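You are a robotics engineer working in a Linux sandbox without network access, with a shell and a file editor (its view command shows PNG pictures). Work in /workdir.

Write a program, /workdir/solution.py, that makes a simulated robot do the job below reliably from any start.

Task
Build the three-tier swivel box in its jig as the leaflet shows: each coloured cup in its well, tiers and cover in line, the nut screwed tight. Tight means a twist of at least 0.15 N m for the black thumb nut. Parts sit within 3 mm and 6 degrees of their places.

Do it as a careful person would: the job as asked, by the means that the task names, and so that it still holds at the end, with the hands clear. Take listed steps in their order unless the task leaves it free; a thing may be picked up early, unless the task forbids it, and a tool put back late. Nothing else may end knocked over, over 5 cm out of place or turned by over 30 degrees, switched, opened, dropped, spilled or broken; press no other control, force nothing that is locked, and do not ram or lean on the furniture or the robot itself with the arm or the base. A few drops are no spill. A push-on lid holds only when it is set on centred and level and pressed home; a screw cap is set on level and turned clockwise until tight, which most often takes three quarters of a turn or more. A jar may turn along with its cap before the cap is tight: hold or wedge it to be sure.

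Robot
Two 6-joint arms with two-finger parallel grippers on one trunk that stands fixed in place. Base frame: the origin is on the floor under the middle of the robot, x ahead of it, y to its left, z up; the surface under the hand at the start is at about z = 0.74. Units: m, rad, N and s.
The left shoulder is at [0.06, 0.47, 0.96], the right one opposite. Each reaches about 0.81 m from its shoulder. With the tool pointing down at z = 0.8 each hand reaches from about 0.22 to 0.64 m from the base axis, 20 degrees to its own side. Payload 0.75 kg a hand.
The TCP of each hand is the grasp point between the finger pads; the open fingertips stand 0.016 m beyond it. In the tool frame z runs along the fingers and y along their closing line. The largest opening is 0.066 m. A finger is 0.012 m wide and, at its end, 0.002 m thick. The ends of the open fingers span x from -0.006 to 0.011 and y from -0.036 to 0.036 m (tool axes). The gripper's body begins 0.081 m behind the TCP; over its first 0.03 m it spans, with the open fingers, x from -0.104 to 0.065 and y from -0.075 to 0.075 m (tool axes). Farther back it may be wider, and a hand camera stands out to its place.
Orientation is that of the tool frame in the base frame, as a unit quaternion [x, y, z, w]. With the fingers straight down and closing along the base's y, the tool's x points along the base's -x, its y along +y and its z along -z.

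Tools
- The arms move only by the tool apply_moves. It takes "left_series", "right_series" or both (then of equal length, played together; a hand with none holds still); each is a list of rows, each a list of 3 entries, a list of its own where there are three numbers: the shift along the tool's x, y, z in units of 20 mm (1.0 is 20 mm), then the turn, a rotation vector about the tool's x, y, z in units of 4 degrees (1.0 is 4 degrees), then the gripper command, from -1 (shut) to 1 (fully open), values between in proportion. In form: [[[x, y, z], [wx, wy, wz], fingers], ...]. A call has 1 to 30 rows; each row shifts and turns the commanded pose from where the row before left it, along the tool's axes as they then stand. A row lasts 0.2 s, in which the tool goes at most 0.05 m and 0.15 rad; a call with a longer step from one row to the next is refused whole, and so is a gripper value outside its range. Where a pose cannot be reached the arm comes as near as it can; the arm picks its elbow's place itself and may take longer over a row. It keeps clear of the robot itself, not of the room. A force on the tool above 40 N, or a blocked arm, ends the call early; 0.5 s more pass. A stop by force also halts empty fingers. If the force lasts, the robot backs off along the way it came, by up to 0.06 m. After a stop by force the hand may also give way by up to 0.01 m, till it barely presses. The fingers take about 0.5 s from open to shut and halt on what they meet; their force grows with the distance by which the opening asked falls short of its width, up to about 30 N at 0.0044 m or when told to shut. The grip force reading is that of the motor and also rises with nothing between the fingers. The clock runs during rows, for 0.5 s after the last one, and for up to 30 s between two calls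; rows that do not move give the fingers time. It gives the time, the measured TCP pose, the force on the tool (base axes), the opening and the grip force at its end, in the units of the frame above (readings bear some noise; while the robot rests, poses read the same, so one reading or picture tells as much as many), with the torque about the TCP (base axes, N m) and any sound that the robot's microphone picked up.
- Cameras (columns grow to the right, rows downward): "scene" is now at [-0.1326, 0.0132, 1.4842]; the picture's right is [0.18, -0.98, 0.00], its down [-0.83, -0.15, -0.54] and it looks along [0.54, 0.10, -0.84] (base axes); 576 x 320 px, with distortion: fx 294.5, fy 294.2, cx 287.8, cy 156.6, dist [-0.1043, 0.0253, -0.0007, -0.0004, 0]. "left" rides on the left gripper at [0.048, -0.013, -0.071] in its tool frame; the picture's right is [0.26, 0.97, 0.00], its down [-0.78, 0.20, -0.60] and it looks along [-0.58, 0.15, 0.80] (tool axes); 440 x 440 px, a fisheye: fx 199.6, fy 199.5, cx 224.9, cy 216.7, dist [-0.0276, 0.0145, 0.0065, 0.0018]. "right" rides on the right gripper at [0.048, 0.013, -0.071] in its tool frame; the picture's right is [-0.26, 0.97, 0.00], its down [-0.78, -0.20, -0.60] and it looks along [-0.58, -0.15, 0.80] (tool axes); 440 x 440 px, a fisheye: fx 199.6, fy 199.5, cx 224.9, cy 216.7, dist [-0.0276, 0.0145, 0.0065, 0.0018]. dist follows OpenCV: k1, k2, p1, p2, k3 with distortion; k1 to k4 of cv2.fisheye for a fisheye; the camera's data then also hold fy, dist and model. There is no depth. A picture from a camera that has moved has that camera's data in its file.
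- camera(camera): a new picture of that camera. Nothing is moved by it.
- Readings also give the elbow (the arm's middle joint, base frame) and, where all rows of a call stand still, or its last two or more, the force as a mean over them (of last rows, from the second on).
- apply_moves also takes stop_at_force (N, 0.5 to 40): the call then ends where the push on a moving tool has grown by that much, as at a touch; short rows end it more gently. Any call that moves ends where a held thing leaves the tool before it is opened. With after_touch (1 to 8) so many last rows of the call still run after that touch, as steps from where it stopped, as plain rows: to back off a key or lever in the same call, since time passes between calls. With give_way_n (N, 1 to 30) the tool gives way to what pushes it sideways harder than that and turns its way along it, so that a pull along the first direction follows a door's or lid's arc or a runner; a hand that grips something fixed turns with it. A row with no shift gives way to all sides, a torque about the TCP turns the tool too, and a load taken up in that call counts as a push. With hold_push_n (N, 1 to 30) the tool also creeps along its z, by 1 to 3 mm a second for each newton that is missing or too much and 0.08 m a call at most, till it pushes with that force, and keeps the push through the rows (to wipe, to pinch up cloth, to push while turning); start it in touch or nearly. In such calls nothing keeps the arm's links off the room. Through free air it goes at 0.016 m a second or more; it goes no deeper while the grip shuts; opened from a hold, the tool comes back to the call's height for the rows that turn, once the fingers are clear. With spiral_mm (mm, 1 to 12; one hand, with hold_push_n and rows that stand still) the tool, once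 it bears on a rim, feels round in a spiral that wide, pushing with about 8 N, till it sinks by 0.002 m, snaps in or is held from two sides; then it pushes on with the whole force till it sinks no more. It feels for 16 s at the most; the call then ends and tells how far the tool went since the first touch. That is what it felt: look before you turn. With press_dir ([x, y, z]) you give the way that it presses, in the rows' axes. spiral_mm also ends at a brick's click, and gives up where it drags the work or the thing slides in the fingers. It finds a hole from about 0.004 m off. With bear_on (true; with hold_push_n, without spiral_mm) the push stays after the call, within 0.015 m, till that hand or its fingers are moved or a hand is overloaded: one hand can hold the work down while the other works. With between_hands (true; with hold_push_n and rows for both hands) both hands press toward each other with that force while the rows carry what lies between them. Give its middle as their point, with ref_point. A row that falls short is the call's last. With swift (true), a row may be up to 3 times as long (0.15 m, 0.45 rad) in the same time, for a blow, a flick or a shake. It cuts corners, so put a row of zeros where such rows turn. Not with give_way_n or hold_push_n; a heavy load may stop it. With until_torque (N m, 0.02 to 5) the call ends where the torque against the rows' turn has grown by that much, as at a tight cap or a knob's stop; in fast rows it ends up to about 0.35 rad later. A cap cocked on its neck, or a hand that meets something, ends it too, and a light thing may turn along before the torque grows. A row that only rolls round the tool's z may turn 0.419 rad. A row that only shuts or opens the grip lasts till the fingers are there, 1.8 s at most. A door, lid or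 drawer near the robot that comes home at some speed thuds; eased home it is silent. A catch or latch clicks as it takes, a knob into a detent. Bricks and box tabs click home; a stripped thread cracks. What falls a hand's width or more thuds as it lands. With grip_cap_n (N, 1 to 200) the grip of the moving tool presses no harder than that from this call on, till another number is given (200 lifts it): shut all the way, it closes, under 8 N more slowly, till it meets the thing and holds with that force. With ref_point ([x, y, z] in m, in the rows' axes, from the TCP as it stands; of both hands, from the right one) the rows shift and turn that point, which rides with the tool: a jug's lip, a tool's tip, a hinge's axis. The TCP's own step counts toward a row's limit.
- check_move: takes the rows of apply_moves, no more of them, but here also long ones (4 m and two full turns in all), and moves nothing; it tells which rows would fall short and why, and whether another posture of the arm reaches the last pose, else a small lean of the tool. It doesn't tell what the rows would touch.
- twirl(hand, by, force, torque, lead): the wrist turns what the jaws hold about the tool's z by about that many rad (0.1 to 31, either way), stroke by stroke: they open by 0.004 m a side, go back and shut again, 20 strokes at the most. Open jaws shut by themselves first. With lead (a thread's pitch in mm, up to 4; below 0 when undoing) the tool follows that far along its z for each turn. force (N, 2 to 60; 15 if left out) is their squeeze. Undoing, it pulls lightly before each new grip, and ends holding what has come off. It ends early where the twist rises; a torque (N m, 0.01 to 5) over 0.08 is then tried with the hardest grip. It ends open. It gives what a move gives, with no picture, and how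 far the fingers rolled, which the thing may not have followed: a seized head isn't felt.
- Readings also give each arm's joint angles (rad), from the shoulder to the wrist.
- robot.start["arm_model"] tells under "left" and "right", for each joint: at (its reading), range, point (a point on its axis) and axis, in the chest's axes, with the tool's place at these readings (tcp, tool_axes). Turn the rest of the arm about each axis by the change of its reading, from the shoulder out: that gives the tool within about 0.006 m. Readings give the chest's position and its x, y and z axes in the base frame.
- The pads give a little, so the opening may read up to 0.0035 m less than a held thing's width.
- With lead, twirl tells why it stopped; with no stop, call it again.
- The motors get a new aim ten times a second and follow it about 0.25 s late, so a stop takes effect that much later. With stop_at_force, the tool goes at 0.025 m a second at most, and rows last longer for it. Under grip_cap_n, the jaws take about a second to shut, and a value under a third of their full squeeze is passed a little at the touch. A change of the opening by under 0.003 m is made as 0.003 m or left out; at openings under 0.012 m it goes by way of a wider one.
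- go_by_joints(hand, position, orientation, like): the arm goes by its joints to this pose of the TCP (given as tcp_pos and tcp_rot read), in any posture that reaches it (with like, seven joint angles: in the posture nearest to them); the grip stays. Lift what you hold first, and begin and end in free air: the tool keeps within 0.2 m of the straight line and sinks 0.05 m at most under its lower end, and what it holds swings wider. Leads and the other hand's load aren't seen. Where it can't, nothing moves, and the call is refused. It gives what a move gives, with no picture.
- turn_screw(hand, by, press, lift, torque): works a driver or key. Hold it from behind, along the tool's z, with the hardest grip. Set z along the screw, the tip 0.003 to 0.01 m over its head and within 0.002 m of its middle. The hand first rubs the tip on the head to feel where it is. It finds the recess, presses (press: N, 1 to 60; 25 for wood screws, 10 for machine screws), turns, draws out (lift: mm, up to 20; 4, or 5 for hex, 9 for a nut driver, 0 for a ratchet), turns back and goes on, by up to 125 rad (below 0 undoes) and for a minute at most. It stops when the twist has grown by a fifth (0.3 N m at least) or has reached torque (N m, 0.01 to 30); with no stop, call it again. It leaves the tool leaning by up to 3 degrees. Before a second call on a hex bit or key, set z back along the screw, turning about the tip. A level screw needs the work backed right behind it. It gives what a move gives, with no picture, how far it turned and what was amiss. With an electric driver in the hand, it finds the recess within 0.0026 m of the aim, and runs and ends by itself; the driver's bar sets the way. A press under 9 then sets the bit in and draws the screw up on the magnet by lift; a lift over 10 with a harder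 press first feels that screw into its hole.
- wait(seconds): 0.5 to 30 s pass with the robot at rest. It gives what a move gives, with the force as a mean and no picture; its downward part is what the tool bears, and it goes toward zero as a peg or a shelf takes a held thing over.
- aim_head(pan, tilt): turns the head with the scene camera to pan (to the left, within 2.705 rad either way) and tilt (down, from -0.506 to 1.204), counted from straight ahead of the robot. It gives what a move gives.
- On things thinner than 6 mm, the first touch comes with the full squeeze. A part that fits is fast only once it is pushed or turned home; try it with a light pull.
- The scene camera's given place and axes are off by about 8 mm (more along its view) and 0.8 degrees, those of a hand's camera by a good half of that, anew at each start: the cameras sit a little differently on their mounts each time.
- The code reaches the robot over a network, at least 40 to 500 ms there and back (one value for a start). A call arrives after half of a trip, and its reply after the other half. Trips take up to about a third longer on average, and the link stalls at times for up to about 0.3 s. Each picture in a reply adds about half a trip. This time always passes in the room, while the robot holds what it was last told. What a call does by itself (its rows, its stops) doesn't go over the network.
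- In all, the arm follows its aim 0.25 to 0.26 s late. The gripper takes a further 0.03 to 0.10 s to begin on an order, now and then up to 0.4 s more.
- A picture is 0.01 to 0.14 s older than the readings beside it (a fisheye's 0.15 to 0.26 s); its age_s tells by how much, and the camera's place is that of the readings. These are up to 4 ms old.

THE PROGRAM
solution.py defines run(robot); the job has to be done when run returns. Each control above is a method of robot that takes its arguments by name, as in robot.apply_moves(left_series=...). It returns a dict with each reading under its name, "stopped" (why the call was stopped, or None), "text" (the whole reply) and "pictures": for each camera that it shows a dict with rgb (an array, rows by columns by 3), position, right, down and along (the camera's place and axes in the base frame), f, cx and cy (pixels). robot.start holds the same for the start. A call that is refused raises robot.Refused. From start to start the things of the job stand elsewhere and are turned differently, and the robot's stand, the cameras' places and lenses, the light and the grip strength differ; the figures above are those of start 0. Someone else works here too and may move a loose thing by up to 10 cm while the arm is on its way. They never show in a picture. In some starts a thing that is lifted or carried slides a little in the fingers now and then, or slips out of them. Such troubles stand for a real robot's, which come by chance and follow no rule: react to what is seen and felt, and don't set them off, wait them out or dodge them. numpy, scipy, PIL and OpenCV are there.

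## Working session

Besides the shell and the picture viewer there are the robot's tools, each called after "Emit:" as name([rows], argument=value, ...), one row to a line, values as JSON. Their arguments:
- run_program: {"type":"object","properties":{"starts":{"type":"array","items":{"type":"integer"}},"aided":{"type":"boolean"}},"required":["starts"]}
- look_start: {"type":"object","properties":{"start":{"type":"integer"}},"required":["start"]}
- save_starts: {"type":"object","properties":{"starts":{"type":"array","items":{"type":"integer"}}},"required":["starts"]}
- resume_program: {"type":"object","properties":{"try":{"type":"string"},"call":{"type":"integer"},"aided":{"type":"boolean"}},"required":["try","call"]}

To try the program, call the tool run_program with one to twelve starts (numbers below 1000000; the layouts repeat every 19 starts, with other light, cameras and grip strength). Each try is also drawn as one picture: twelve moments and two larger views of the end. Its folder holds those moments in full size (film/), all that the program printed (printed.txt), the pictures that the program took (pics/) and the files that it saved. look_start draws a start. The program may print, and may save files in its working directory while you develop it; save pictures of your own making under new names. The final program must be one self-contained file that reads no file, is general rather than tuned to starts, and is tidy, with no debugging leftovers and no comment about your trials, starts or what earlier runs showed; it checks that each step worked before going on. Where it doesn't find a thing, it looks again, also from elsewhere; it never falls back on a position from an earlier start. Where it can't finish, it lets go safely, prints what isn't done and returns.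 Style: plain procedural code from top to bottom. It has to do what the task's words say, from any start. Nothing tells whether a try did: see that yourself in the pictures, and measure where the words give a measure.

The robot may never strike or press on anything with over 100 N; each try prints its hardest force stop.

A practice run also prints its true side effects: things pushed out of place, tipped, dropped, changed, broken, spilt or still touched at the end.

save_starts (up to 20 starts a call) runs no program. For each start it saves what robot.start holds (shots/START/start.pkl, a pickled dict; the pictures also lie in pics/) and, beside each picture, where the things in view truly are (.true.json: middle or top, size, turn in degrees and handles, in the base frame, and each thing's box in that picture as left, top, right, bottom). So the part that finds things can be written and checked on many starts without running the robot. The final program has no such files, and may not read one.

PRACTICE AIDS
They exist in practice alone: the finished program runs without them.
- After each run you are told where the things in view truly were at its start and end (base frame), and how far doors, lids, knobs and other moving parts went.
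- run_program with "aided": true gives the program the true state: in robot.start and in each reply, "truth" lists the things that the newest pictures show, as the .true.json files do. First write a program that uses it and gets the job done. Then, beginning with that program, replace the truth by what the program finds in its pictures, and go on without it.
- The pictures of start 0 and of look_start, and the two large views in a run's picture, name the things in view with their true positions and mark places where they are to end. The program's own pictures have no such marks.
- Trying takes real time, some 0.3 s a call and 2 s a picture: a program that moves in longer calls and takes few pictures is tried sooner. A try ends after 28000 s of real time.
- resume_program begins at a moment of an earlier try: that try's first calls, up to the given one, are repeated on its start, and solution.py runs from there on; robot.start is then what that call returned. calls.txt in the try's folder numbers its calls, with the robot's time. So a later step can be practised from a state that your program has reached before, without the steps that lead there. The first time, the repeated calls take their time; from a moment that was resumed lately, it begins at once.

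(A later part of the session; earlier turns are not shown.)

```bash
cd /workdir; ls; echo ------; cat kin.py; echo ------; cat base.py
```

```text
ba.pkl
ba.py
ba_f.py
base.py
cams.py
dev.py
err.pkl
errfit.py
errfit2.py
exp.py
fitsag.py
geo.py
kin.py
lm.py
montage.py
mounts.pkl
pics
runs
shots
solution.py
start0
track.py
v
------
import numpy as np
from scipy.spatial.transform import Rotation as Rot
np.set_printoptions(precision=4, suppress=True, linewidth=170)
DOWN = np.diag([-1.,1,-1])
def rx(a): c,s=np.cos(a),np.sin(a); return np.array([[1,0,0],[0,c,-s],[0,s,c]])
def ry(a): c,s=np.cos(a),np.sin(a); return np.array([[c,0,s],[0,1,0],[-s,0,c]])
def rz(a): c,s=np.cos(a),np.sin(a); return np.array([[c,-s,0],[s,c,0],[0,0,1]])
SIDE={'right':1,'left':-1}
LT=0.1997
def fk(h,q,full=False):
    s=SIDE[h]; p=np.array([0.06,-0.47*s,0.96]); R=rz(s*q[0]); ax=[np.array([0,0,s])]; pt=[p]
    ax.append(R[:,1]); pt.append(p); R=R@ry(q[1]); p=p+R@[0.06,0,0.3]
    ax.append(R[:,1]); pt.append(p); R=R@ry(q[2]-np.pi/2); p=p+R@[0.3,0,0]
    ax.append(s*R[:,0]); pt.append(p); R=R@rx(s*q[3])
    ax.append(R[:,1]); pt.append(p); R=R@ry(q[4])
    ax.append(s*R[:,0]); pt.append(p); R=R@rx(s*q[5]); p=p+R@[LT,0,0]
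    R=R@ry(np.pi/2)
    if full:
        J=np.array([np.r_[np.cross(a,p-o),a] for a,o in zip(ax,pt)]).T
        return p,R,J
    return p,R
def ik(h,p,R):
    s=SIDE[h]; w=p-LT*R[:,2]-[0.06,-0.47*s,0.96]
    a=np.arctan2(w[1],w[0]); r=np.hypot(w[0],w[1]); d=np.hypot(r,w[2]); l1=np.hypot(.06,.3); l2=.3
    c=(l1*l1+d*d-l2*l2)/(2*l1*d)
    if c>1: return None
    up=np.arctan2(w[2],r)+np.arccos(c); q2=np.pi/2-up-np.arctan2(.06,.3)
    fo=np.arctan2(w[2]-l1*np.sin(up),r-l1*np.cos(up)); q3=np.pi/2-fo-q2
    M=(rz(a)@ry(-fo)).T@R@ry(-np.pi/2)
    q5=np.arccos(np.clip(M[0,0],-1,1)); q4=np.arctan2(M[1,0],-M[2,0]); q6=np.arctan2(M[0,1],M[0,2])
    return np.array([s*a,q2,q3,s*q4,q5,s*q6])
def joints(r,h): return np.delete(r[h+'_joint angles'],2)
def pose(r,h): return np.array(r[h+'_tcp_pos']),Rot.from_quat(r[h+'_tcp_rot']).as_matrix()
def rv(R): return Rot.from_matrix(R).as_rotvec()
------
import pickle, time
BAND=np.array([2.5,20,6.5,2.5,3.5,3])*1e-3
def sag(h,q):
    up=np.sin(q[1]+np.arctan2(.06,.3)); fore=np.sin(q[1]+q[2]); z=fk(h,q*[0,1,1,1,1,1])[1][:,2]
    return np.array([0,12*up+16*fore+2*z[0],5*fore+z[0],0,4*z[0],0])*1e-3
def tool(head,tilt): return rz(np.radians(head))@ry(-np.radians(tilt))@DOWN
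def ok(h,p,R):
    q=ik(h,np.array(p),R)
    return q is not None and q[1]<1.12 and q[2]>0.45 and abs(q[5])<2.95 and abs(q[3])<1.5 and 0.25<q[4]<2.1
class Bot:
    def __init__(s,robot):
        s.robot=robot; s.r=robot.start; s.log=[]
        s.cmd={h:pose(robot.start,h) for h in SIDE}; s.g={h:1 for h in SIDE}
        s.mid={h:np.zeros(6) for h in SIDE}
    def note(s,r,**kw):
        if 't' in r: s.r=r
        s.log.append(dict(r,cmd=dict(s.cmd),mid=dict(s.mid),**kw)); return r
    def q(s,h):
        q=joints(s.r,h); p,R,J=fk(h,q,True)
        W=np.diag([1,1,1,1,1,1.])*0.0005; J=J[:3]
        return q+W@W@J.T@np.linalg.solve(J@W@W@J.T+np.eye(3)*1e-8,np.array(s.r[h+'_tcp_pos'])-p)
    def move(s,h,p,R,g=None,step=0.03,turn=0.11,still=0,dead=0.0012,**kw):
        if g is not None: s.g[h]=g
        q0=s.q(h); p0,R0=fk(h,q0); p=np.array(p,float); v=rv(R0.T@R)
        n=int(max(1,np.ceil(np.linalg.norm(p-p0)/step),np.ceil(np.linalg.norm(v)/turn)))
        pc,Rc=s.cmd[h]; off=ik(h,pc,Rc)-q0+sag(h,q0); prev=q0; rows=[]; way=np.zeros(6)
        for i in range(1,n+1):
            q=ik(h,p0+(p-p0)*i/n,R0@Rot.from_rotvec(v*i/n).as_matrix())
            if q is None: q=prev
            dq=q-prev; go=np.abs(dq)>dead/n
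            off=np.where(go,np.sign(dq)*BAND-s.mid[h],off); way=np.where(go,np.sign(dq),way); prev=q
            pn,Rn=fk(h,q-sag(h,q)+off); w=rv(Rc.T@Rn)
            m=int(max(1,np.ceil(np.linalg.norm(pn-pc)/0.048),np.ceil(np.linalg.norm(w)/0.145)))
            for k in range(m):
                Ri=Rc@Rot.from_rotvec(w*k/m).as_matrix()
                rows.append([list(Ri.T@(pn-pc)/m/0.02),list(np.degrees(w/m)/4),s.g[h]])
            pc,Rc=pn,Rn
        rows+=[[[0,0,0],[0,0,0],s.g[h]]]*still
        for i in range(0,len(rows),30):
            r=s.robot.apply_moves(**{h+'_series':rows[i:i+30]},**kw)
        s.cmd[h]=(pc,Rc); s.r=r
        q1=s.q(h); e=q1-ik(h,pc,Rc)-sag(h,q1)
        moved=(q1-q0)*way>0.002
        s.mid[h]=np.where(moved,e+way*BAND,np.clip(s.mid[h],e-BAND,e+BAND))
        ex=[l for l in r['text'].split('\n') if ':' not in l or l.split(':')[0] not in r]
        if r['stopped'] or ex: print('!!',r['stopped'],ex)
        return s.note(r,kind='move',hand=h,goal=(p,R))
    def grip(s,h,g,**kw):
        s.g[h]=g
        return s.note(s.robot.apply_moves(**{h+'_series':[[[0,0,0],[0,0,0],g]]},**kw),kind='grip',hand=h)
    def cam(s,c,**kw): return s.note(s.robot.camera(camera=c),kind='cam',hand=c,read=s.r,**kw)
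    def save(s): pickle.dump(s.log,open('log.pkl','wb'))
def things(r):
    t=r['truth']
    return t['things'] if isinstance(t,dict) else t
```

```bash
cd /workdir; cat track.py; echo ------; cat geo.py
```

```text
import numpy as np, cv2
from scipy.spatial import ConvexHull
from scipy.spatial.transform import Rotation as Rot
from scipy.ndimage import gaussian_filter1d

def frame(p=(0,0,0),R=np.eye(3)):
    T=np.eye(4); T[:3,:3]=R; T[:3,3]=p; return T
def inv(T): return frame(-T[:3,:3].T@T[:3,3],T[:3,:3].T)
def at(T,X): return np.asarray(X,float)@T[:3,:3].T+T[:3,3]
def nudge(x): return frame(x[:3],Rot.from_rotvec(x[3:]).as_matrix())
def gap(A,B):
    D=inv(A)@B; return np.r_[D[:3,3],Rot.from_matrix(D[:3,:3]).as_rotvec()]
def camframe(p):
    u,s,v=np.linalg.svd(np.array([p['right'],p['down'],p['along']]).T); return frame(p['position'],u@v)
def project(p,X):
    d=p['dist']
    if p['model']=='fisheye':
        r=np.hypot(X[...,0],X[...,1])+1e-12; th=np.arctan2(r,X[...,2]); t2=th*th
        k=th*(1+t2*(d[0]+t2*(d[1]+t2*(d[2]+t2*d[3]))))/r
        return np.stack([p['f']*k*X[...,0]+p['cx'],p['fy']*k*X[...,1]+p['cy']],-1)
    x=X[...,0]/X[...,2];y=X[...,1]/X[...,2];r2=x*x+y*y
    k=1+r2*(d[0]+r2*(d[1]+r2*d[4]))
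    return np.stack([p['f']*(x*k+2*d[2]*x*y+d[3]*(r2+2*x*x))+p['cx'],p['fy']*(y*k+d[2]*(r2+2*y*y)+2*d[3]*x*y)+p['cy']],-1)

def line(a,b,step=2.0,trim=1.5):
    a=np.array(a,float);b=np.array(b,float);L=np.linalg.norm(b-a);t=(b-a)/L
    s=np.linspace(trim,L-trim,max(2,int((L-2*trim)/step)+1))
    return np.c_[(a+s[:,None]*t)*1e-3,np.tile(t,(len(s),1))]
def ring(x,y,z,r,n=None):
    a=np.linspace(0,2*np.pi,n or max(14,int(r*3)),endpoint=False); c,s=np.cos(a),np.sin(a)
    return np.c_[(x+r*c)*1e-3,(y+r*s)*1e-3,z*1e-3+0*a,-s,c,0*a]
def corners(b): return np.array([[x,y,z] for x in b[0:2] for y in b[2:4] for z in b[4:6]],float)
def box_lines(b,bottom=True,upright=True,**kw):
    c=[(b[0],b[2]),(b[1],b[2]),(b[1],b[3]),(b[0],b[3])]; out=[]
    for i in range(4):
        out.append(line((*c[i],b[5]),(*c[i-1],b[5]),**kw))
        if bottom: out.append(line((*c[i],b[4]),(*c[i-1],b[4]),**kw))
        if upright: out.append(line((*c[i],b[4]),(*c[i],b[5]),**kw))
    return out
def lathe(x,y,prof,n=48): return np.vstack([ring(x,y,z,r,n)[:,:3] for r,z in prof])*1e3
def solid(P,grow=-0.3):
    e=ConvexHull(np.asarray(P)*1e-3).equations; e=e[np.unique(np.round(e,5),axis=0,return_index=True)[1]]
    e[:,3]-=grow*1e-3; return e
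def hidden(X,eye,planes):
    a=planes[:,:3]@eye+planes[:,3]; d=(X-eye)@planes[:,:3].T
    with np.errstate(divide='ignore',invalid='ignore'): t=-a/d
    return np.maximum(np.where(d<0,t,0).max(1),0)<np.minimum(np.where(d>0,t,1).min(1),1)
def silhouette(P,eye,step=1.5e-3):
    w=P.mean(0)-eye; w/=np.linalg.norm(w); u=np.cross(w,[0.3,0.5,0.8]); u/=np.linalg.norm(u); v=np.cross(w,u)
    D=P-eye; q=np.c_[D@u,D@v]/(D@w)[:,None]
    H=P[cv2.convexHull((q*1000).astype(np.float32),returnPoints=False)[:,0]]; H=np.vstack([H,H[:1]])
    seg=np.diff(H,axis=0); flat=np.linalg.norm(seg-np.outer(seg@w,w),axis=1); s=np.r_[0,np.cumsum(flat)]
    t=np.arange(0,s[-1],step); f=lambda t:np.stack([np.interp(t%s[-1],s,H[:,k]) for k in range(3)],1)
    T=f(t+step*.6)-f(t-step*.6)
    return np.c_[f(t),T/np.linalg.norm(T,axis=1)[:,None]]
def shape(lines,solids,rounds=()):
    return dict(lines=np.vstack([np.c_[l,np.full(len(l),i)] for i,l in enumerate(lines)]) if lines else np.zeros((0,7)),solids=solids,rounds=[r*1e-3 for r in rounds])
def outline(pic,sh,T,blocks=()):
    """T: shape -> camera; blocks: (pose in camera, planes)"""
    eye=inv(T)[:3,3]
    E=np.vstack([sh['lines']]+[np.c_[s,np.full(len(s),100+i)] for i,s in enumerate(silhouette(r,eye) for r in sh['rounds'])])
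    for s in sh['solids']: E=E[~hidden(E[:,:3],eye,s)]
    for B,s in blocks:
        Bi=inv(B); E=E[~hidden(at(Bi@T,E[:,:3]),Bi[:3,3],s)]
    X=at(T,E[:,:3]); uv=project(pic,X); d=project(pic,at(T,E[:,:3]+1e-4*E[:,3:6]))-uv
    h,w=pic['rgb'].shape[:2]; n=np.linalg.norm(d,axis=1)
    good=(uv>4).all(1)&(uv<[w-5,h-5]).all(1)&(X[:,2]>0.01)&(n>0.3*1e-4*pic['f']/np.linalg.norm(X,axis=1))
    if pic['model']=='fisheye': good&=np.hypot(uv[:,0]-pic['cx'],uv[:,1]-pic['cy'])<208
    return E[good],uv[good],np.c_[-d[:,1],d[:,0]][good]/n[good,None]
def features(pic):
    if 'feat' not in pic:
        l=np.log(pic['rgb'].astype(np.float32)+40)
        pic['feat']=np.dstack([l.mean(2),(l[...,2]-l[...,0])*0.8,(l[...,1]-(l[...,0]+l[...,2])/2)*1.0])
    return pic['feat']
def profiles(pic,uv,nrm,reach):
    s=np.arange(-reach-2,reach+2.01,0.5); tan=np.c_[nrm[:,1],-nrm[:,0]]; F=features(pic); acc=0
    for k in (-1.5,-0.5,0.5,1.5):
        m=(uv[:,None]+s[None,:,None]*nrm[:,None]+k*tan[:,None]).astype(np.float32)
        acc=acc+cv2.remap(F,m[...,0],m[...,1],cv2.INTER_CUBIC,borderMode=cv2.BORDER_REPLICATE)/4
    return s[3:-3],gaussian_filter1d(acc,1.2,axis=1,order=1)[:,3:-3]*2
def candidates(pic,uv,nrm,reach,keep=4):
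    s,G=profiles(pic,uv,nrm,reach); g=np.linalg.norm(G,axis=2)
    a,b,c=g[:,:-2],g[:,1:-1],g[:,2:]
    peak=np.where((b>a)&(b>=c),b,0); off=s[1:-1]+0.25*(a-c)/np.minimum(a-2*b+c,-1e-9)
    i=np.argsort(-peak,axis=1)[:,:keep]
    st=np.take_along_axis(peak,i,1)
    return np.where(st>0,np.take_along_axis(off,i,1),99),st
def jacobian(pic,T,X,nrm):
    uv=project(pic,at(T,X))
    return np.stack([((project(pic,at(T@nudge(e*1e-5),X))-uv)*nrm).sum(1)/1e-5 for e in np.eye(6)],1)
def fit(pic,sh,T0,cov,blocks=(),reaches=(6,3,2),T=None):
    P=np.linalg.inv(cov); T=T0 if T is None else T
    for reach in reaches:
        E,uv,nrm=outline(pic,sh,T,blocks)
        if len(E)<8: return None
        off,st=candidates(pic,uv,nrm,reach); J=jacobian(pic,T,E[:,:3],nrm)
        like=st**2/(st**2+0.04**2)*(0.3+0.7*st/(st.max(1,keepdims=True)+1e-9)); x0=gap(T0,T); x=np.zeros(6)
        for sig in np.geomspace(reach/2,max(0.45,reach/6),6):
            r=off-(J@x)[:,None]; w=like*np.exp(-0.5*(r/sig)**2); w/=w.sum(1,keepdims=True)+0.1
            k=1/(4*max(sig,0.5)**2); H=J.T@(J*w.sum(1)[:,None])*k; 
            x=np.linalg.solve(H+P,J.T@(w*off).sum(1)*k-P@x0)
        T=T@nudge(x)
    res=(w*r).sum(1)/(w.sum(1)+1e-9)
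    return dict(T=T,info=H,score=w.sum(1).mean(),n=len(E),E=E,res=res,w=w.sum(1),uv=uv+nrm*(J@x)[:,None],nrm=nrm,J=J)
def edge_maps(pic):
    if 'edges' not in pic:
        F=cv2.GaussianBlur(features(pic),(0,0),0.8); gx=cv2.Sobel(F,-1,1,0)/8; gy=cv2.Sobel(F,-1,0,1)/8
        xx,xy,yy=(gx*gx).sum(2),(gx*gy).sum(2),(gy*gy).sum(2); g2=xx+yy; maps=[]
        for a in np.arange(12)*np.pi/12:
            c=((xx-yy)*np.cos(2*a)+2*xy*np.sin(2*a))/(g2+1e-9)
            maps.append(cv2.GaussianBlur(np.clip(c,0,1)**4*np.sqrt(g2)/(np.sqrt(g2)+0.05),(0,0),1.0))
        pic['edges']=np.array(maps,np.float32)
    return pic['edges']
def search(pic,sh,T0,cov,blocks=(),tries=4,count=3000):
    E,uv,nrm=outline(pic,sh,T0,blocks)
    if len(E)<8: return None
    k=max(1,len(E)//160); E,uv,nrm=E[::k],uv[::k],nrm[::k]
    J=np.stack([(project(pic,at(T0@nudge(e*1e-5),E[:,:3]))-uv)/1e-5 for e in np.eye(6)],2)
    maps=edge_maps(pic); b=np.round(np.arctan2(nrm[:,1],nrm[:,0])*12/np.pi).astype(int)%12
    L=np.linalg.cholesky(cov); JL=(J@L).astype(np.float32); rng=np.random.default_rng(0)
    def rate(Z):
        q=np.round(uv[:,:,None]+JL@Z.T.astype(np.float32)).astype(int)
        return maps[b[:,None],np.clip(q[:,1],0,maps.shape[1]-1),np.clip(q[:,0],0,maps.shape[2]-1)].mean(0)-0.002*(Z*Z).sum(1)
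    px=np.sqrt((JL**2).sum(1).mean(0)).max()
    Z=rng.normal(size=(count,6))*1.2; s=rate(Z); Z=Z[np.argsort(-s)[:30]]
    for spread in (0.5,0.3,0.2,0.1):
        N=Z[:,None]+rng.normal(size=(len(Z),30,6))*spread; N[:,0]=Z
        s=rate(N.reshape(-1,6)).reshape(len(Z),-1); Z=N[np.arange(len(Z)),s.argmax(1)]; s=s.max(1)
    best=None; seen=[]
    for z in Z[np.argsort(-s)]:
        d=(nrm[:,:,None]*JL).sum(1)@z
        if any(np.sqrt(np.mean((d-o)**2))<1.5 for o in seen): continue
        seen.append(d); f=fit(pic,sh,T0,cov,blocks,(4,2.5,2),T0@nudge(L@z))
        if f:
            x=np.linalg.solve(L,gap(T0,f['T'])); f['rate']=f['score']-0.003*x@x
            if best is None or f['rate']>best['rate']: best=f
        if len(seen)>=tries: break
    return best
------
from track import *
G0=dict(bx=85,by0=-43,by1=45,bz=12,tz=27,w1=-36,w2=10,wr=18,px=50,pr=3,sx0=-66,sx1=-52,sy0=25.5,sy1=41,sz=85,tx=62,ty=25,scx=75,sc1=18,sc2=-32,scr=3.5,scz=12.5,ptop=102,
 cr=16.5,cro=14.5,cri=11.5,cz=17,crb=13,czm=8.5,hr=3.5)
def jig(g):
    board=(-g['bx'],g['bx'],g['by0'],g['by1'],0,g['bz']); tier=(-g['tx'],g['tx'],-g['ty'],g['ty'],g['bz'],g['tz']); stop=(g['sx0'],g['sx1'],g['sy0'],g['sy1'],g['bz'],g['sz'])
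    L=box_lines(board,step=3)+box_lines(tier,bottom=False,upright=False,step=3,trim=4)+box_lines(stop,bottom=False,step=3)+[ring(g[w],0,g['tz'],g['wr']) for w in ('w1','w2')]
    L+=[ring(s*g['scx'],g[y],g['scz'],g['scr'],10) for s in (-1,1) for y in ('sc1','sc2')]
    post=[(g['pr'],g['tz']+3),(g['pr'],g['ptop']-0.8),(g['pr']-0.8,g['ptop'])]
    return shape(L,[solid(corners(b)) for b in (board,tier,stop)]+[solid(lathe(g['px'],0,post,8))],[lathe(g['px'],0,post,24)])
def cup(g):
    z=np.linspace(0,g['cz'],9); r=np.polyval(np.polyfit([0,g['czm'],g['cz']],[g['crb'],g['cr'],g['cro']],2),z); prof=list(zip(r,z))
    return shape([ring(0,0,g['cz'],g['cri'])],[],[lathe(0,0,prof)])
def tier(g,h=23,wells=True):
    b=(-g['tx'],g['tx'],-g['ty'],g['ty'],0,h)
    return shape(box_lines(b,upright=False,step=3,trim=4)+([ring(g[w],0,h,g['wr']) for w in ('w1','w2')] if wells else [])+[ring(g['px'],0,h,g['hr'])],[solid(corners(b))])
FING=[[(4,0,19),(4,2,19),(-5,0,18),(-5,2,18),(15.4,5,-35),(14,24,-32),(-27,7,-50),(-27,26,-50)],
      [(x,y,z) for y in (5,29) for x,z in [(15,-34),(21,-38),(23,-45),(20,-53),(14,-56),(-27,-54),(-27,-45)]],
      corners((-26,16,7,36,-80,-52))]
FS={s:[solid(np.array(f)*[1,s,1],1.5) for f in FING] for s in (-1,1)}
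BODY=solid(corners((-110,10,-90,90,-110,-66)),0)
def hand_blocks(M,w): return [(M@frame([0,s*w/2,0]),f) for s in (-1,1) for f in FS[s]]+[(M,BODY)]
F0=dict(Ax=3.5,Ay=0.,Az=18.,Bx=-4.5,By=0.,Bz=18.,Cx=-27.,Cy=7.3,Cz=-45.,Ex=14.,Ey=24.,Ez=-32.,Ox=3.5,Oy=1.,Oz=18.)
def fingers(g,w):
    L=[]
    for s in (-1,1):
        v=lambda k:np.array([g[k+'x'],s*(w*500+g[k+'y']),g[k+'z']])
        L+=[line(v('A'),v('B'),0.5,1.5),line(v('B'),v('C'),1.5,3),line(v('O'),v('E'),1.5,3)]
    return shape(L,[])
```

```bash
cd /workdir; cat ba_f.py; echo ------; cat dev.py; echo -----; cat cams.py; echo ----; cat exp.py
```

```text
from dev import *
from geo import *
from scipy.spatial import cKDTree
def dgeo(p,f,mk,g,keys,T,d=0.2):
    out=[]
    for k in keys:
        E,uv,n=outline(p,mk(dict(g,**{k:g[k]+d})),T)
        E0=f['E']; uv0=project(p,at(T,E0[:,:3]))
        if not len(E): out.append(np.zeros(len(E0))); continue
        dist,i=cKDTree(np.c_[E[:,:3],E[:,6]]).query(np.c_[E0[:,:3],E0[:,6]])
        nn=f['nrm']+n[i]*np.sign((f['nrm']*n[i]).sum(1))[:,None]; nn/=np.linalg.norm(nn,axis=1)[:,None]
        out.append(np.where(dist<0.002,((uv[i]-uv0)*nn).sum(1)/d,0))
    return np.array(out).T
def mount_cov(M):
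    A=np.zeros((6,6)); R=M[:3,:3].T; c=inv(M)[:3,3]; A[:3,:3]=A[3:,3:]=R; A[:3,3:]=np.cross(np.eye(3),c)@R
    return A@np.diag([.0028,.0028,.007,.006,.006,.006])**2@A.T
if __name__=='__main__':
  sets=[]
  for s in range(19):
    d=pickle.load(open(f'shots/{s}/start.pkl','rb'))
    for h in SIDE:
        ps=[dict(d['pictures'][h],read=d,hand=h)]
        if s in (0,1,7,11): ps+=[p for p in pics(f'006_start{s}',h)[:15] if p['read'][h+'_gripper_width']>0.03]
        M=inv(camframe(ps[0]))@frame(*pose(d,h)); sets.append([s,h,ps,M,M.copy()])
  g=dict(F0); keys='Cx Cy Ex Ey Ox Oy Bx By Ay'.split(); g.update(Az=16,Bz=16,Oz=16,Ax=7.2,Ox=7.2,Bx=-2.3,By=0,Cx=-24.6,Cy=6.2,Ex=16.6,Ey=23.3,Oy=2,Cz=-45); F0=dict(g)
  cov=np.diag([.003]*3+[.008]*3)**2
  for it in range(6):
    A=np.eye(len(keys))/2.0**2; b=-A@np.array([g[k]-F0[k] for k in keys]); fits=[]
    for S in sets:
        s,h,ps,M0,M=S[:5]; cov=mount_cov(M0)
        for p in ps:
            if it==0: p['feat']=features(p)*np.float32([0.35,0.1,0.1])
        n=len(keys); H=np.zeros((6+n,6+n)); r=np.zeros(6+n)
        Ad=np.eye(6); Ad[:3,3:]=-np.cross(np.eye(3),-inv(M0)[:3,3]).T*-1*-1
        Pm=np.linalg.inv(cov); H[:6,:6]=Pm; r[:6]=-Pm@gap(M0,M); Ms=[]
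        for p in ps:
            w=p['read'][h+'_gripper_width']; mk=lambda g:fingers(g,w)
            f=search(p,mk(g),M0,cov) if it in (0,3) else fit(p,mk(g),M0,cov,reaches=(3,2),T=M); Ms.append(f['T']); fits.append((p,f))
            Jg=dgeo(p,f,mk,g,keys,f['T']); J=np.c_[f['J'],Jg]; res=f['res']+f['J']@gap(M,f['T'])
            H+=J.T@(J*f['w'][:,None])/4/len(ps)**.5; r+=J.T@(f['w']*res)/4/len(ps)**.5
        K=np.linalg.inv(H[:6,:6]); A+=H[6:,6:]-H[6:,:6]@K@H[:6,6:]; b+=r[6:]-H[6:,:6]@K@r[:6]
        S[5:]=[K@r[:6],K@H[:6,6:]]
    dx=np.linalg.solve(A,b)
    for k,v in zip(keys,dx): g[k]+=v
    for S in sets: S[4]=S[4]@nudge(S[5]-S[6]@dx)
    print({k:round(float(g[k]),2) for k in keys},np.mean([f['score'] for p,f in fits]),np.sqrt(np.mean(np.concatenate([f['res']**2 for p,f in fits]))))
  print(sorted(round(float(f['score']),2) for p,f in fits)[:10])
  D=np.array([gap(inv(S[3]),inv(S[4])) for S in sets])*[1e3,1e3,1e3,57.3,57.3,57.3]
  print(D[::2].mean(0),D[1::2].mean(0),D.std(0)); print(D[:4],np.sqrt(np.diag(K))*[1e3,1e3,1e3,57.3,57.3,57.3])
  pickle.dump({(S[0],S[1]):S[4] for S in sets},open('mounts.pkl','wb'))
  fits.sort(key=lambda x:x[1]['score'])
  grid([draw(p,[f],2,640)[120:520] for p,f in fits[:2]+fits[60:62]],2)
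------
from kin import *
from cams import *
import pickle,glob
def pics(run,cam=None):
    L=pickle.load(open(f'/workdir/runs/{run}/log.pkl','rb')); out=[]
    for r in L:
        if r.get('kind')=='cam' and (r['hand']==cam or (cam is None and r['hand']!='scene')):
            p=dict(r['pictures'][r['hand']]); p['hand']=r['hand']; p['read']=r['read']; p['tag']=r.get('tag'); p['truth']=r.get('truth'); out.append(p)
    return out
def up(im,s=2,flip=True):
    if flip: im=im[::-1,::-1]
    return cv2.resize(np.ascontiguousarray(im),None,fx=s,fy=s,interpolation=cv2.INTER_CUBIC)
def grid(ims,n,name='v/a.png',label=True):
    ims=[np.ascontiguousarray(i).copy() for i in ims]
    if label:
        for k,i in enumerate(ims): cv2.putText(i,str(k) if label is True else str(label[k]),(3,16),0,0.55,(255,255,0),2)
    while len(ims)%n: ims.append(ims[0]*0)
    save('/workdir/'+name,np.vstack([np.hstack(ims[i:i+n]) for i in range(0,len(ims),n)]))
def truth(s):
    th={}
    for c in ['scene','left','right']:
        for t in json.load(open(f'/workdir/shots/{s%19}/pics/000_{c}.true.json'))['things']: th[(t['name'],tuple(t['centre']))]=t
    return list(th.values())
def fixed(p,x):
    R=Rot.from_rotvec(x[3:]).as_matrix()@Rof(p)
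    return dict(p,position=np.array(p['position'])+x[:3],right=R[:,0],down=R[:,1],along=R[:,2])
def unproj(p,uv):
    uv=np.asarray(uv,float); a=(uv[...,0]-p['cx'])/p['f']; b=(uv[...,1]-p['cy'])/p['fy']; r=np.hypot(a,b)+1e-12; d=p['dist']; th=r.copy()
    for _ in range(8): t2=th*th; th=r/(1+t2*(d[0]+t2*(d[1]+t2*(d[2]+t2*d[3]))))
    return np.stack([a/r*np.sin(th),b/r*np.sin(th),np.cos(th)],-1)
def zoom(p,uv,fov=0.35,n=300):
    R=Rof(p); d=R@unproj(p,uv); u=np.cross(d,[0,0,1]); u/=np.linalg.norm(u); v=np.cross(d,u); s=fov/n
    return plane(p,np.array(p['position'])+d-u*fov/2-v*fov/2,u*s,v*s,n,n)
from track import frame,inv,at,nudge,gap,camframe,project
def place(t,z=0.74): return frame([t['centre'][0],t['centre'][1],z],rz(np.radians(t['yaw'])))
def draw(p,fits,s=2,crop=None):
    im=cv2.resize(p['rgb'],None,fx=s,fy=s,interpolation=cv2.INTER_CUBIC)
    for f in fits:
        if f is None: continue
        for uv,w in zip(f['uv'],f.get('w',np.ones(len(f['uv'])))):
            cv2.circle(im,tuple(np.round(((uv+.5)*s-.5)*16).astype(int)),12,(0,255,0) if w>0.5 else (255,0,255),-1,cv2.LINE_AA,4)
    if crop is not None:
        uv=np.vstack([f['uv'] for f in fits if f is not None]); c=(uv.min(0)+uv.max(0))/2*s
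        im=cv2.getRectSubPix(im,(crop,crop),(float(round(c[0])),float(round(c[1]))))
    return np.ascontiguousarray(im[::-1,::-1]) if p['model']=='fisheye' else im
-----
import numpy as np, cv2, json
def load(path):
    p=json.load(open(path+'.json')); p['rgb']=cv2.imread(path+'.png')[:,:,::-1].copy(); return p
def Rof(p): 
    M=np.array([p['right'],p['down'],p['along']]).T
    u,s,v=np.linalg.svd(M); return u@v
def projc(p,X):
    X=np.asarray(X,float); d=p['dist']
    if p['model']=='fisheye':
        r=np.hypot(X[...,0],X[...,1])+1e-12; th=np.arctan2(r,X[...,2]); t2=th*th
        k=th*(1+t2*(d[0]+t2*(d[1]+t2*(d[2]+t2*d[3]))))/r
        return np.stack([p['f']*k*X[...,0]+p['cx'],p['fy']*k*X[...,1]+p['cy']],-1)
    x=X[...,0]/X[...,2];y=X[...,1]/X[...,2];r2=x*x+y*y
    k=1+r2*(d[0]+r2*(d[1]+r2*d[4]))
    return np.stack([p['f']*(x*k+2*d[2]*x*y+d[3]*(r2+2*x*x))+p['cx'],p['fy']*(y*k+d[2]*(r2+2*y*y)+2*d[3]*x*y)+p['cy']],-1)
def proj(p,X): return projc(p,(np.asarray(X,float)-np.array(p['position']))@Rof(p))
def plane(p,o,u,v,w,h):
    a,b=np.meshgrid(np.arange(w),np.arange(h))
    X=np.array(o)+a[...,None]*np.array(u)+b[...,None]*np.array(v)
    m=proj(p,X).astype(np.float32)
    return cv2.remap(p['rgb'],m[...,0],m[...,1],cv2.INTER_CUBIC)
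def save(n,im): cv2.imwrite(n,np.ascontiguousarray(im[:,:,::-1]) if im.ndim==3 else im)
----
def run(robot):
    b=Bot(robot)
    T=things(robot.start); get=lambda n:[np.array(t['centre']) for t in T if t['name']==n]
    yaw=lambda n:[np.radians(t['yaw']) for t in T if t['name']==n][0]
    J=get('bottom tier')[0]
    park={h:np.array([0.25,-0.42*SIDE[h],1.05]) for h in SIDE}
    for h in SIDE: b.move(h,park[h],DOWN)
    h='right'
    def shot(p,R,tag,hop=True):
        p=np.array(p)
        if not ok(h,p,R): print('no',tag); return
        if hop:
            p0,R0=pose(b.r,h); b.move(h,[p0[0],p0[1],0.9],R0); b.move(h,[p[0],p[1],0.9],R)
        b.move(h,p,R,still=3,step=0.015); b.cam(h,tag=tag)
    try:
        post=J+[0,-0.05,0]; post[2]=0.842
        for hd,tl,off,z in [(90,0,0.035,0.84),(90,25,0.03,0.84),(45,20,0.03,0.85),(0,0,0.03,0.85),(0,30,0.03,0.87),(60,40,0.0,0.85)]:
            shot([post[0]+off*np.cos(np.radians(hd)),post[1]+off*np.sin(np.radians(hd)),z],tool(hd,tl),'post')
        shot([J[0],J[1]+0.0,0.80],tool(20,15),'well')
        for n in ['black thumb nut','brass collar']:
            c=get(n)[0]
            shot([c[0],c[1]+0.0,0.785],tool(60,0),n); shot([c[0]+0.01,c[1]+0.02,0.785],tool(60,30),n,0); shot([c[0]+0.01,c[1]+0.02,0.785],tool(60,45),n,0); shot([c[0]+0.02,c[1]+0.04,0.785],tool(60,0),n,0)
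        c=min(get('little lacquered cup'),key=lambda c:np.linalg.norm(c[:2]-[.35,-.1])); n='cup'
        shot([c[0],c[1]+0.0,0.785],tool(80,0),n); shot([c[0]+0.0,c[1]+0.02,0.785],tool(80,30),n,0); shot([c[0]+0.0,c[1]+0.02,0.785],tool(80,45),n,0); shot([c[0]+0.01,c[1]+0.045,0.785],tool(80,0),n,0)
        for n in ['dark tier','swivel cover']:
            c=get(n)[0]; a=yaw(n); u=np.array([np.cos(a),np.sin(a),0]); hd=(np.degrees(a)+60)%180-60; w=np.array([np.cos(np.radians(hd)),np.sin(np.radians(hd)),0])
            c[2]=0.80
            shot(c+u*0.05+w*0.045,tool(hd,0),n); shot(c+u*0.05,tool(hd,0),n,0); shot(c+w*0.04,tool(hd,0),n,0);shot(c+u*0.05,tool(hd,30),n,0)
    finally: b.save()
```

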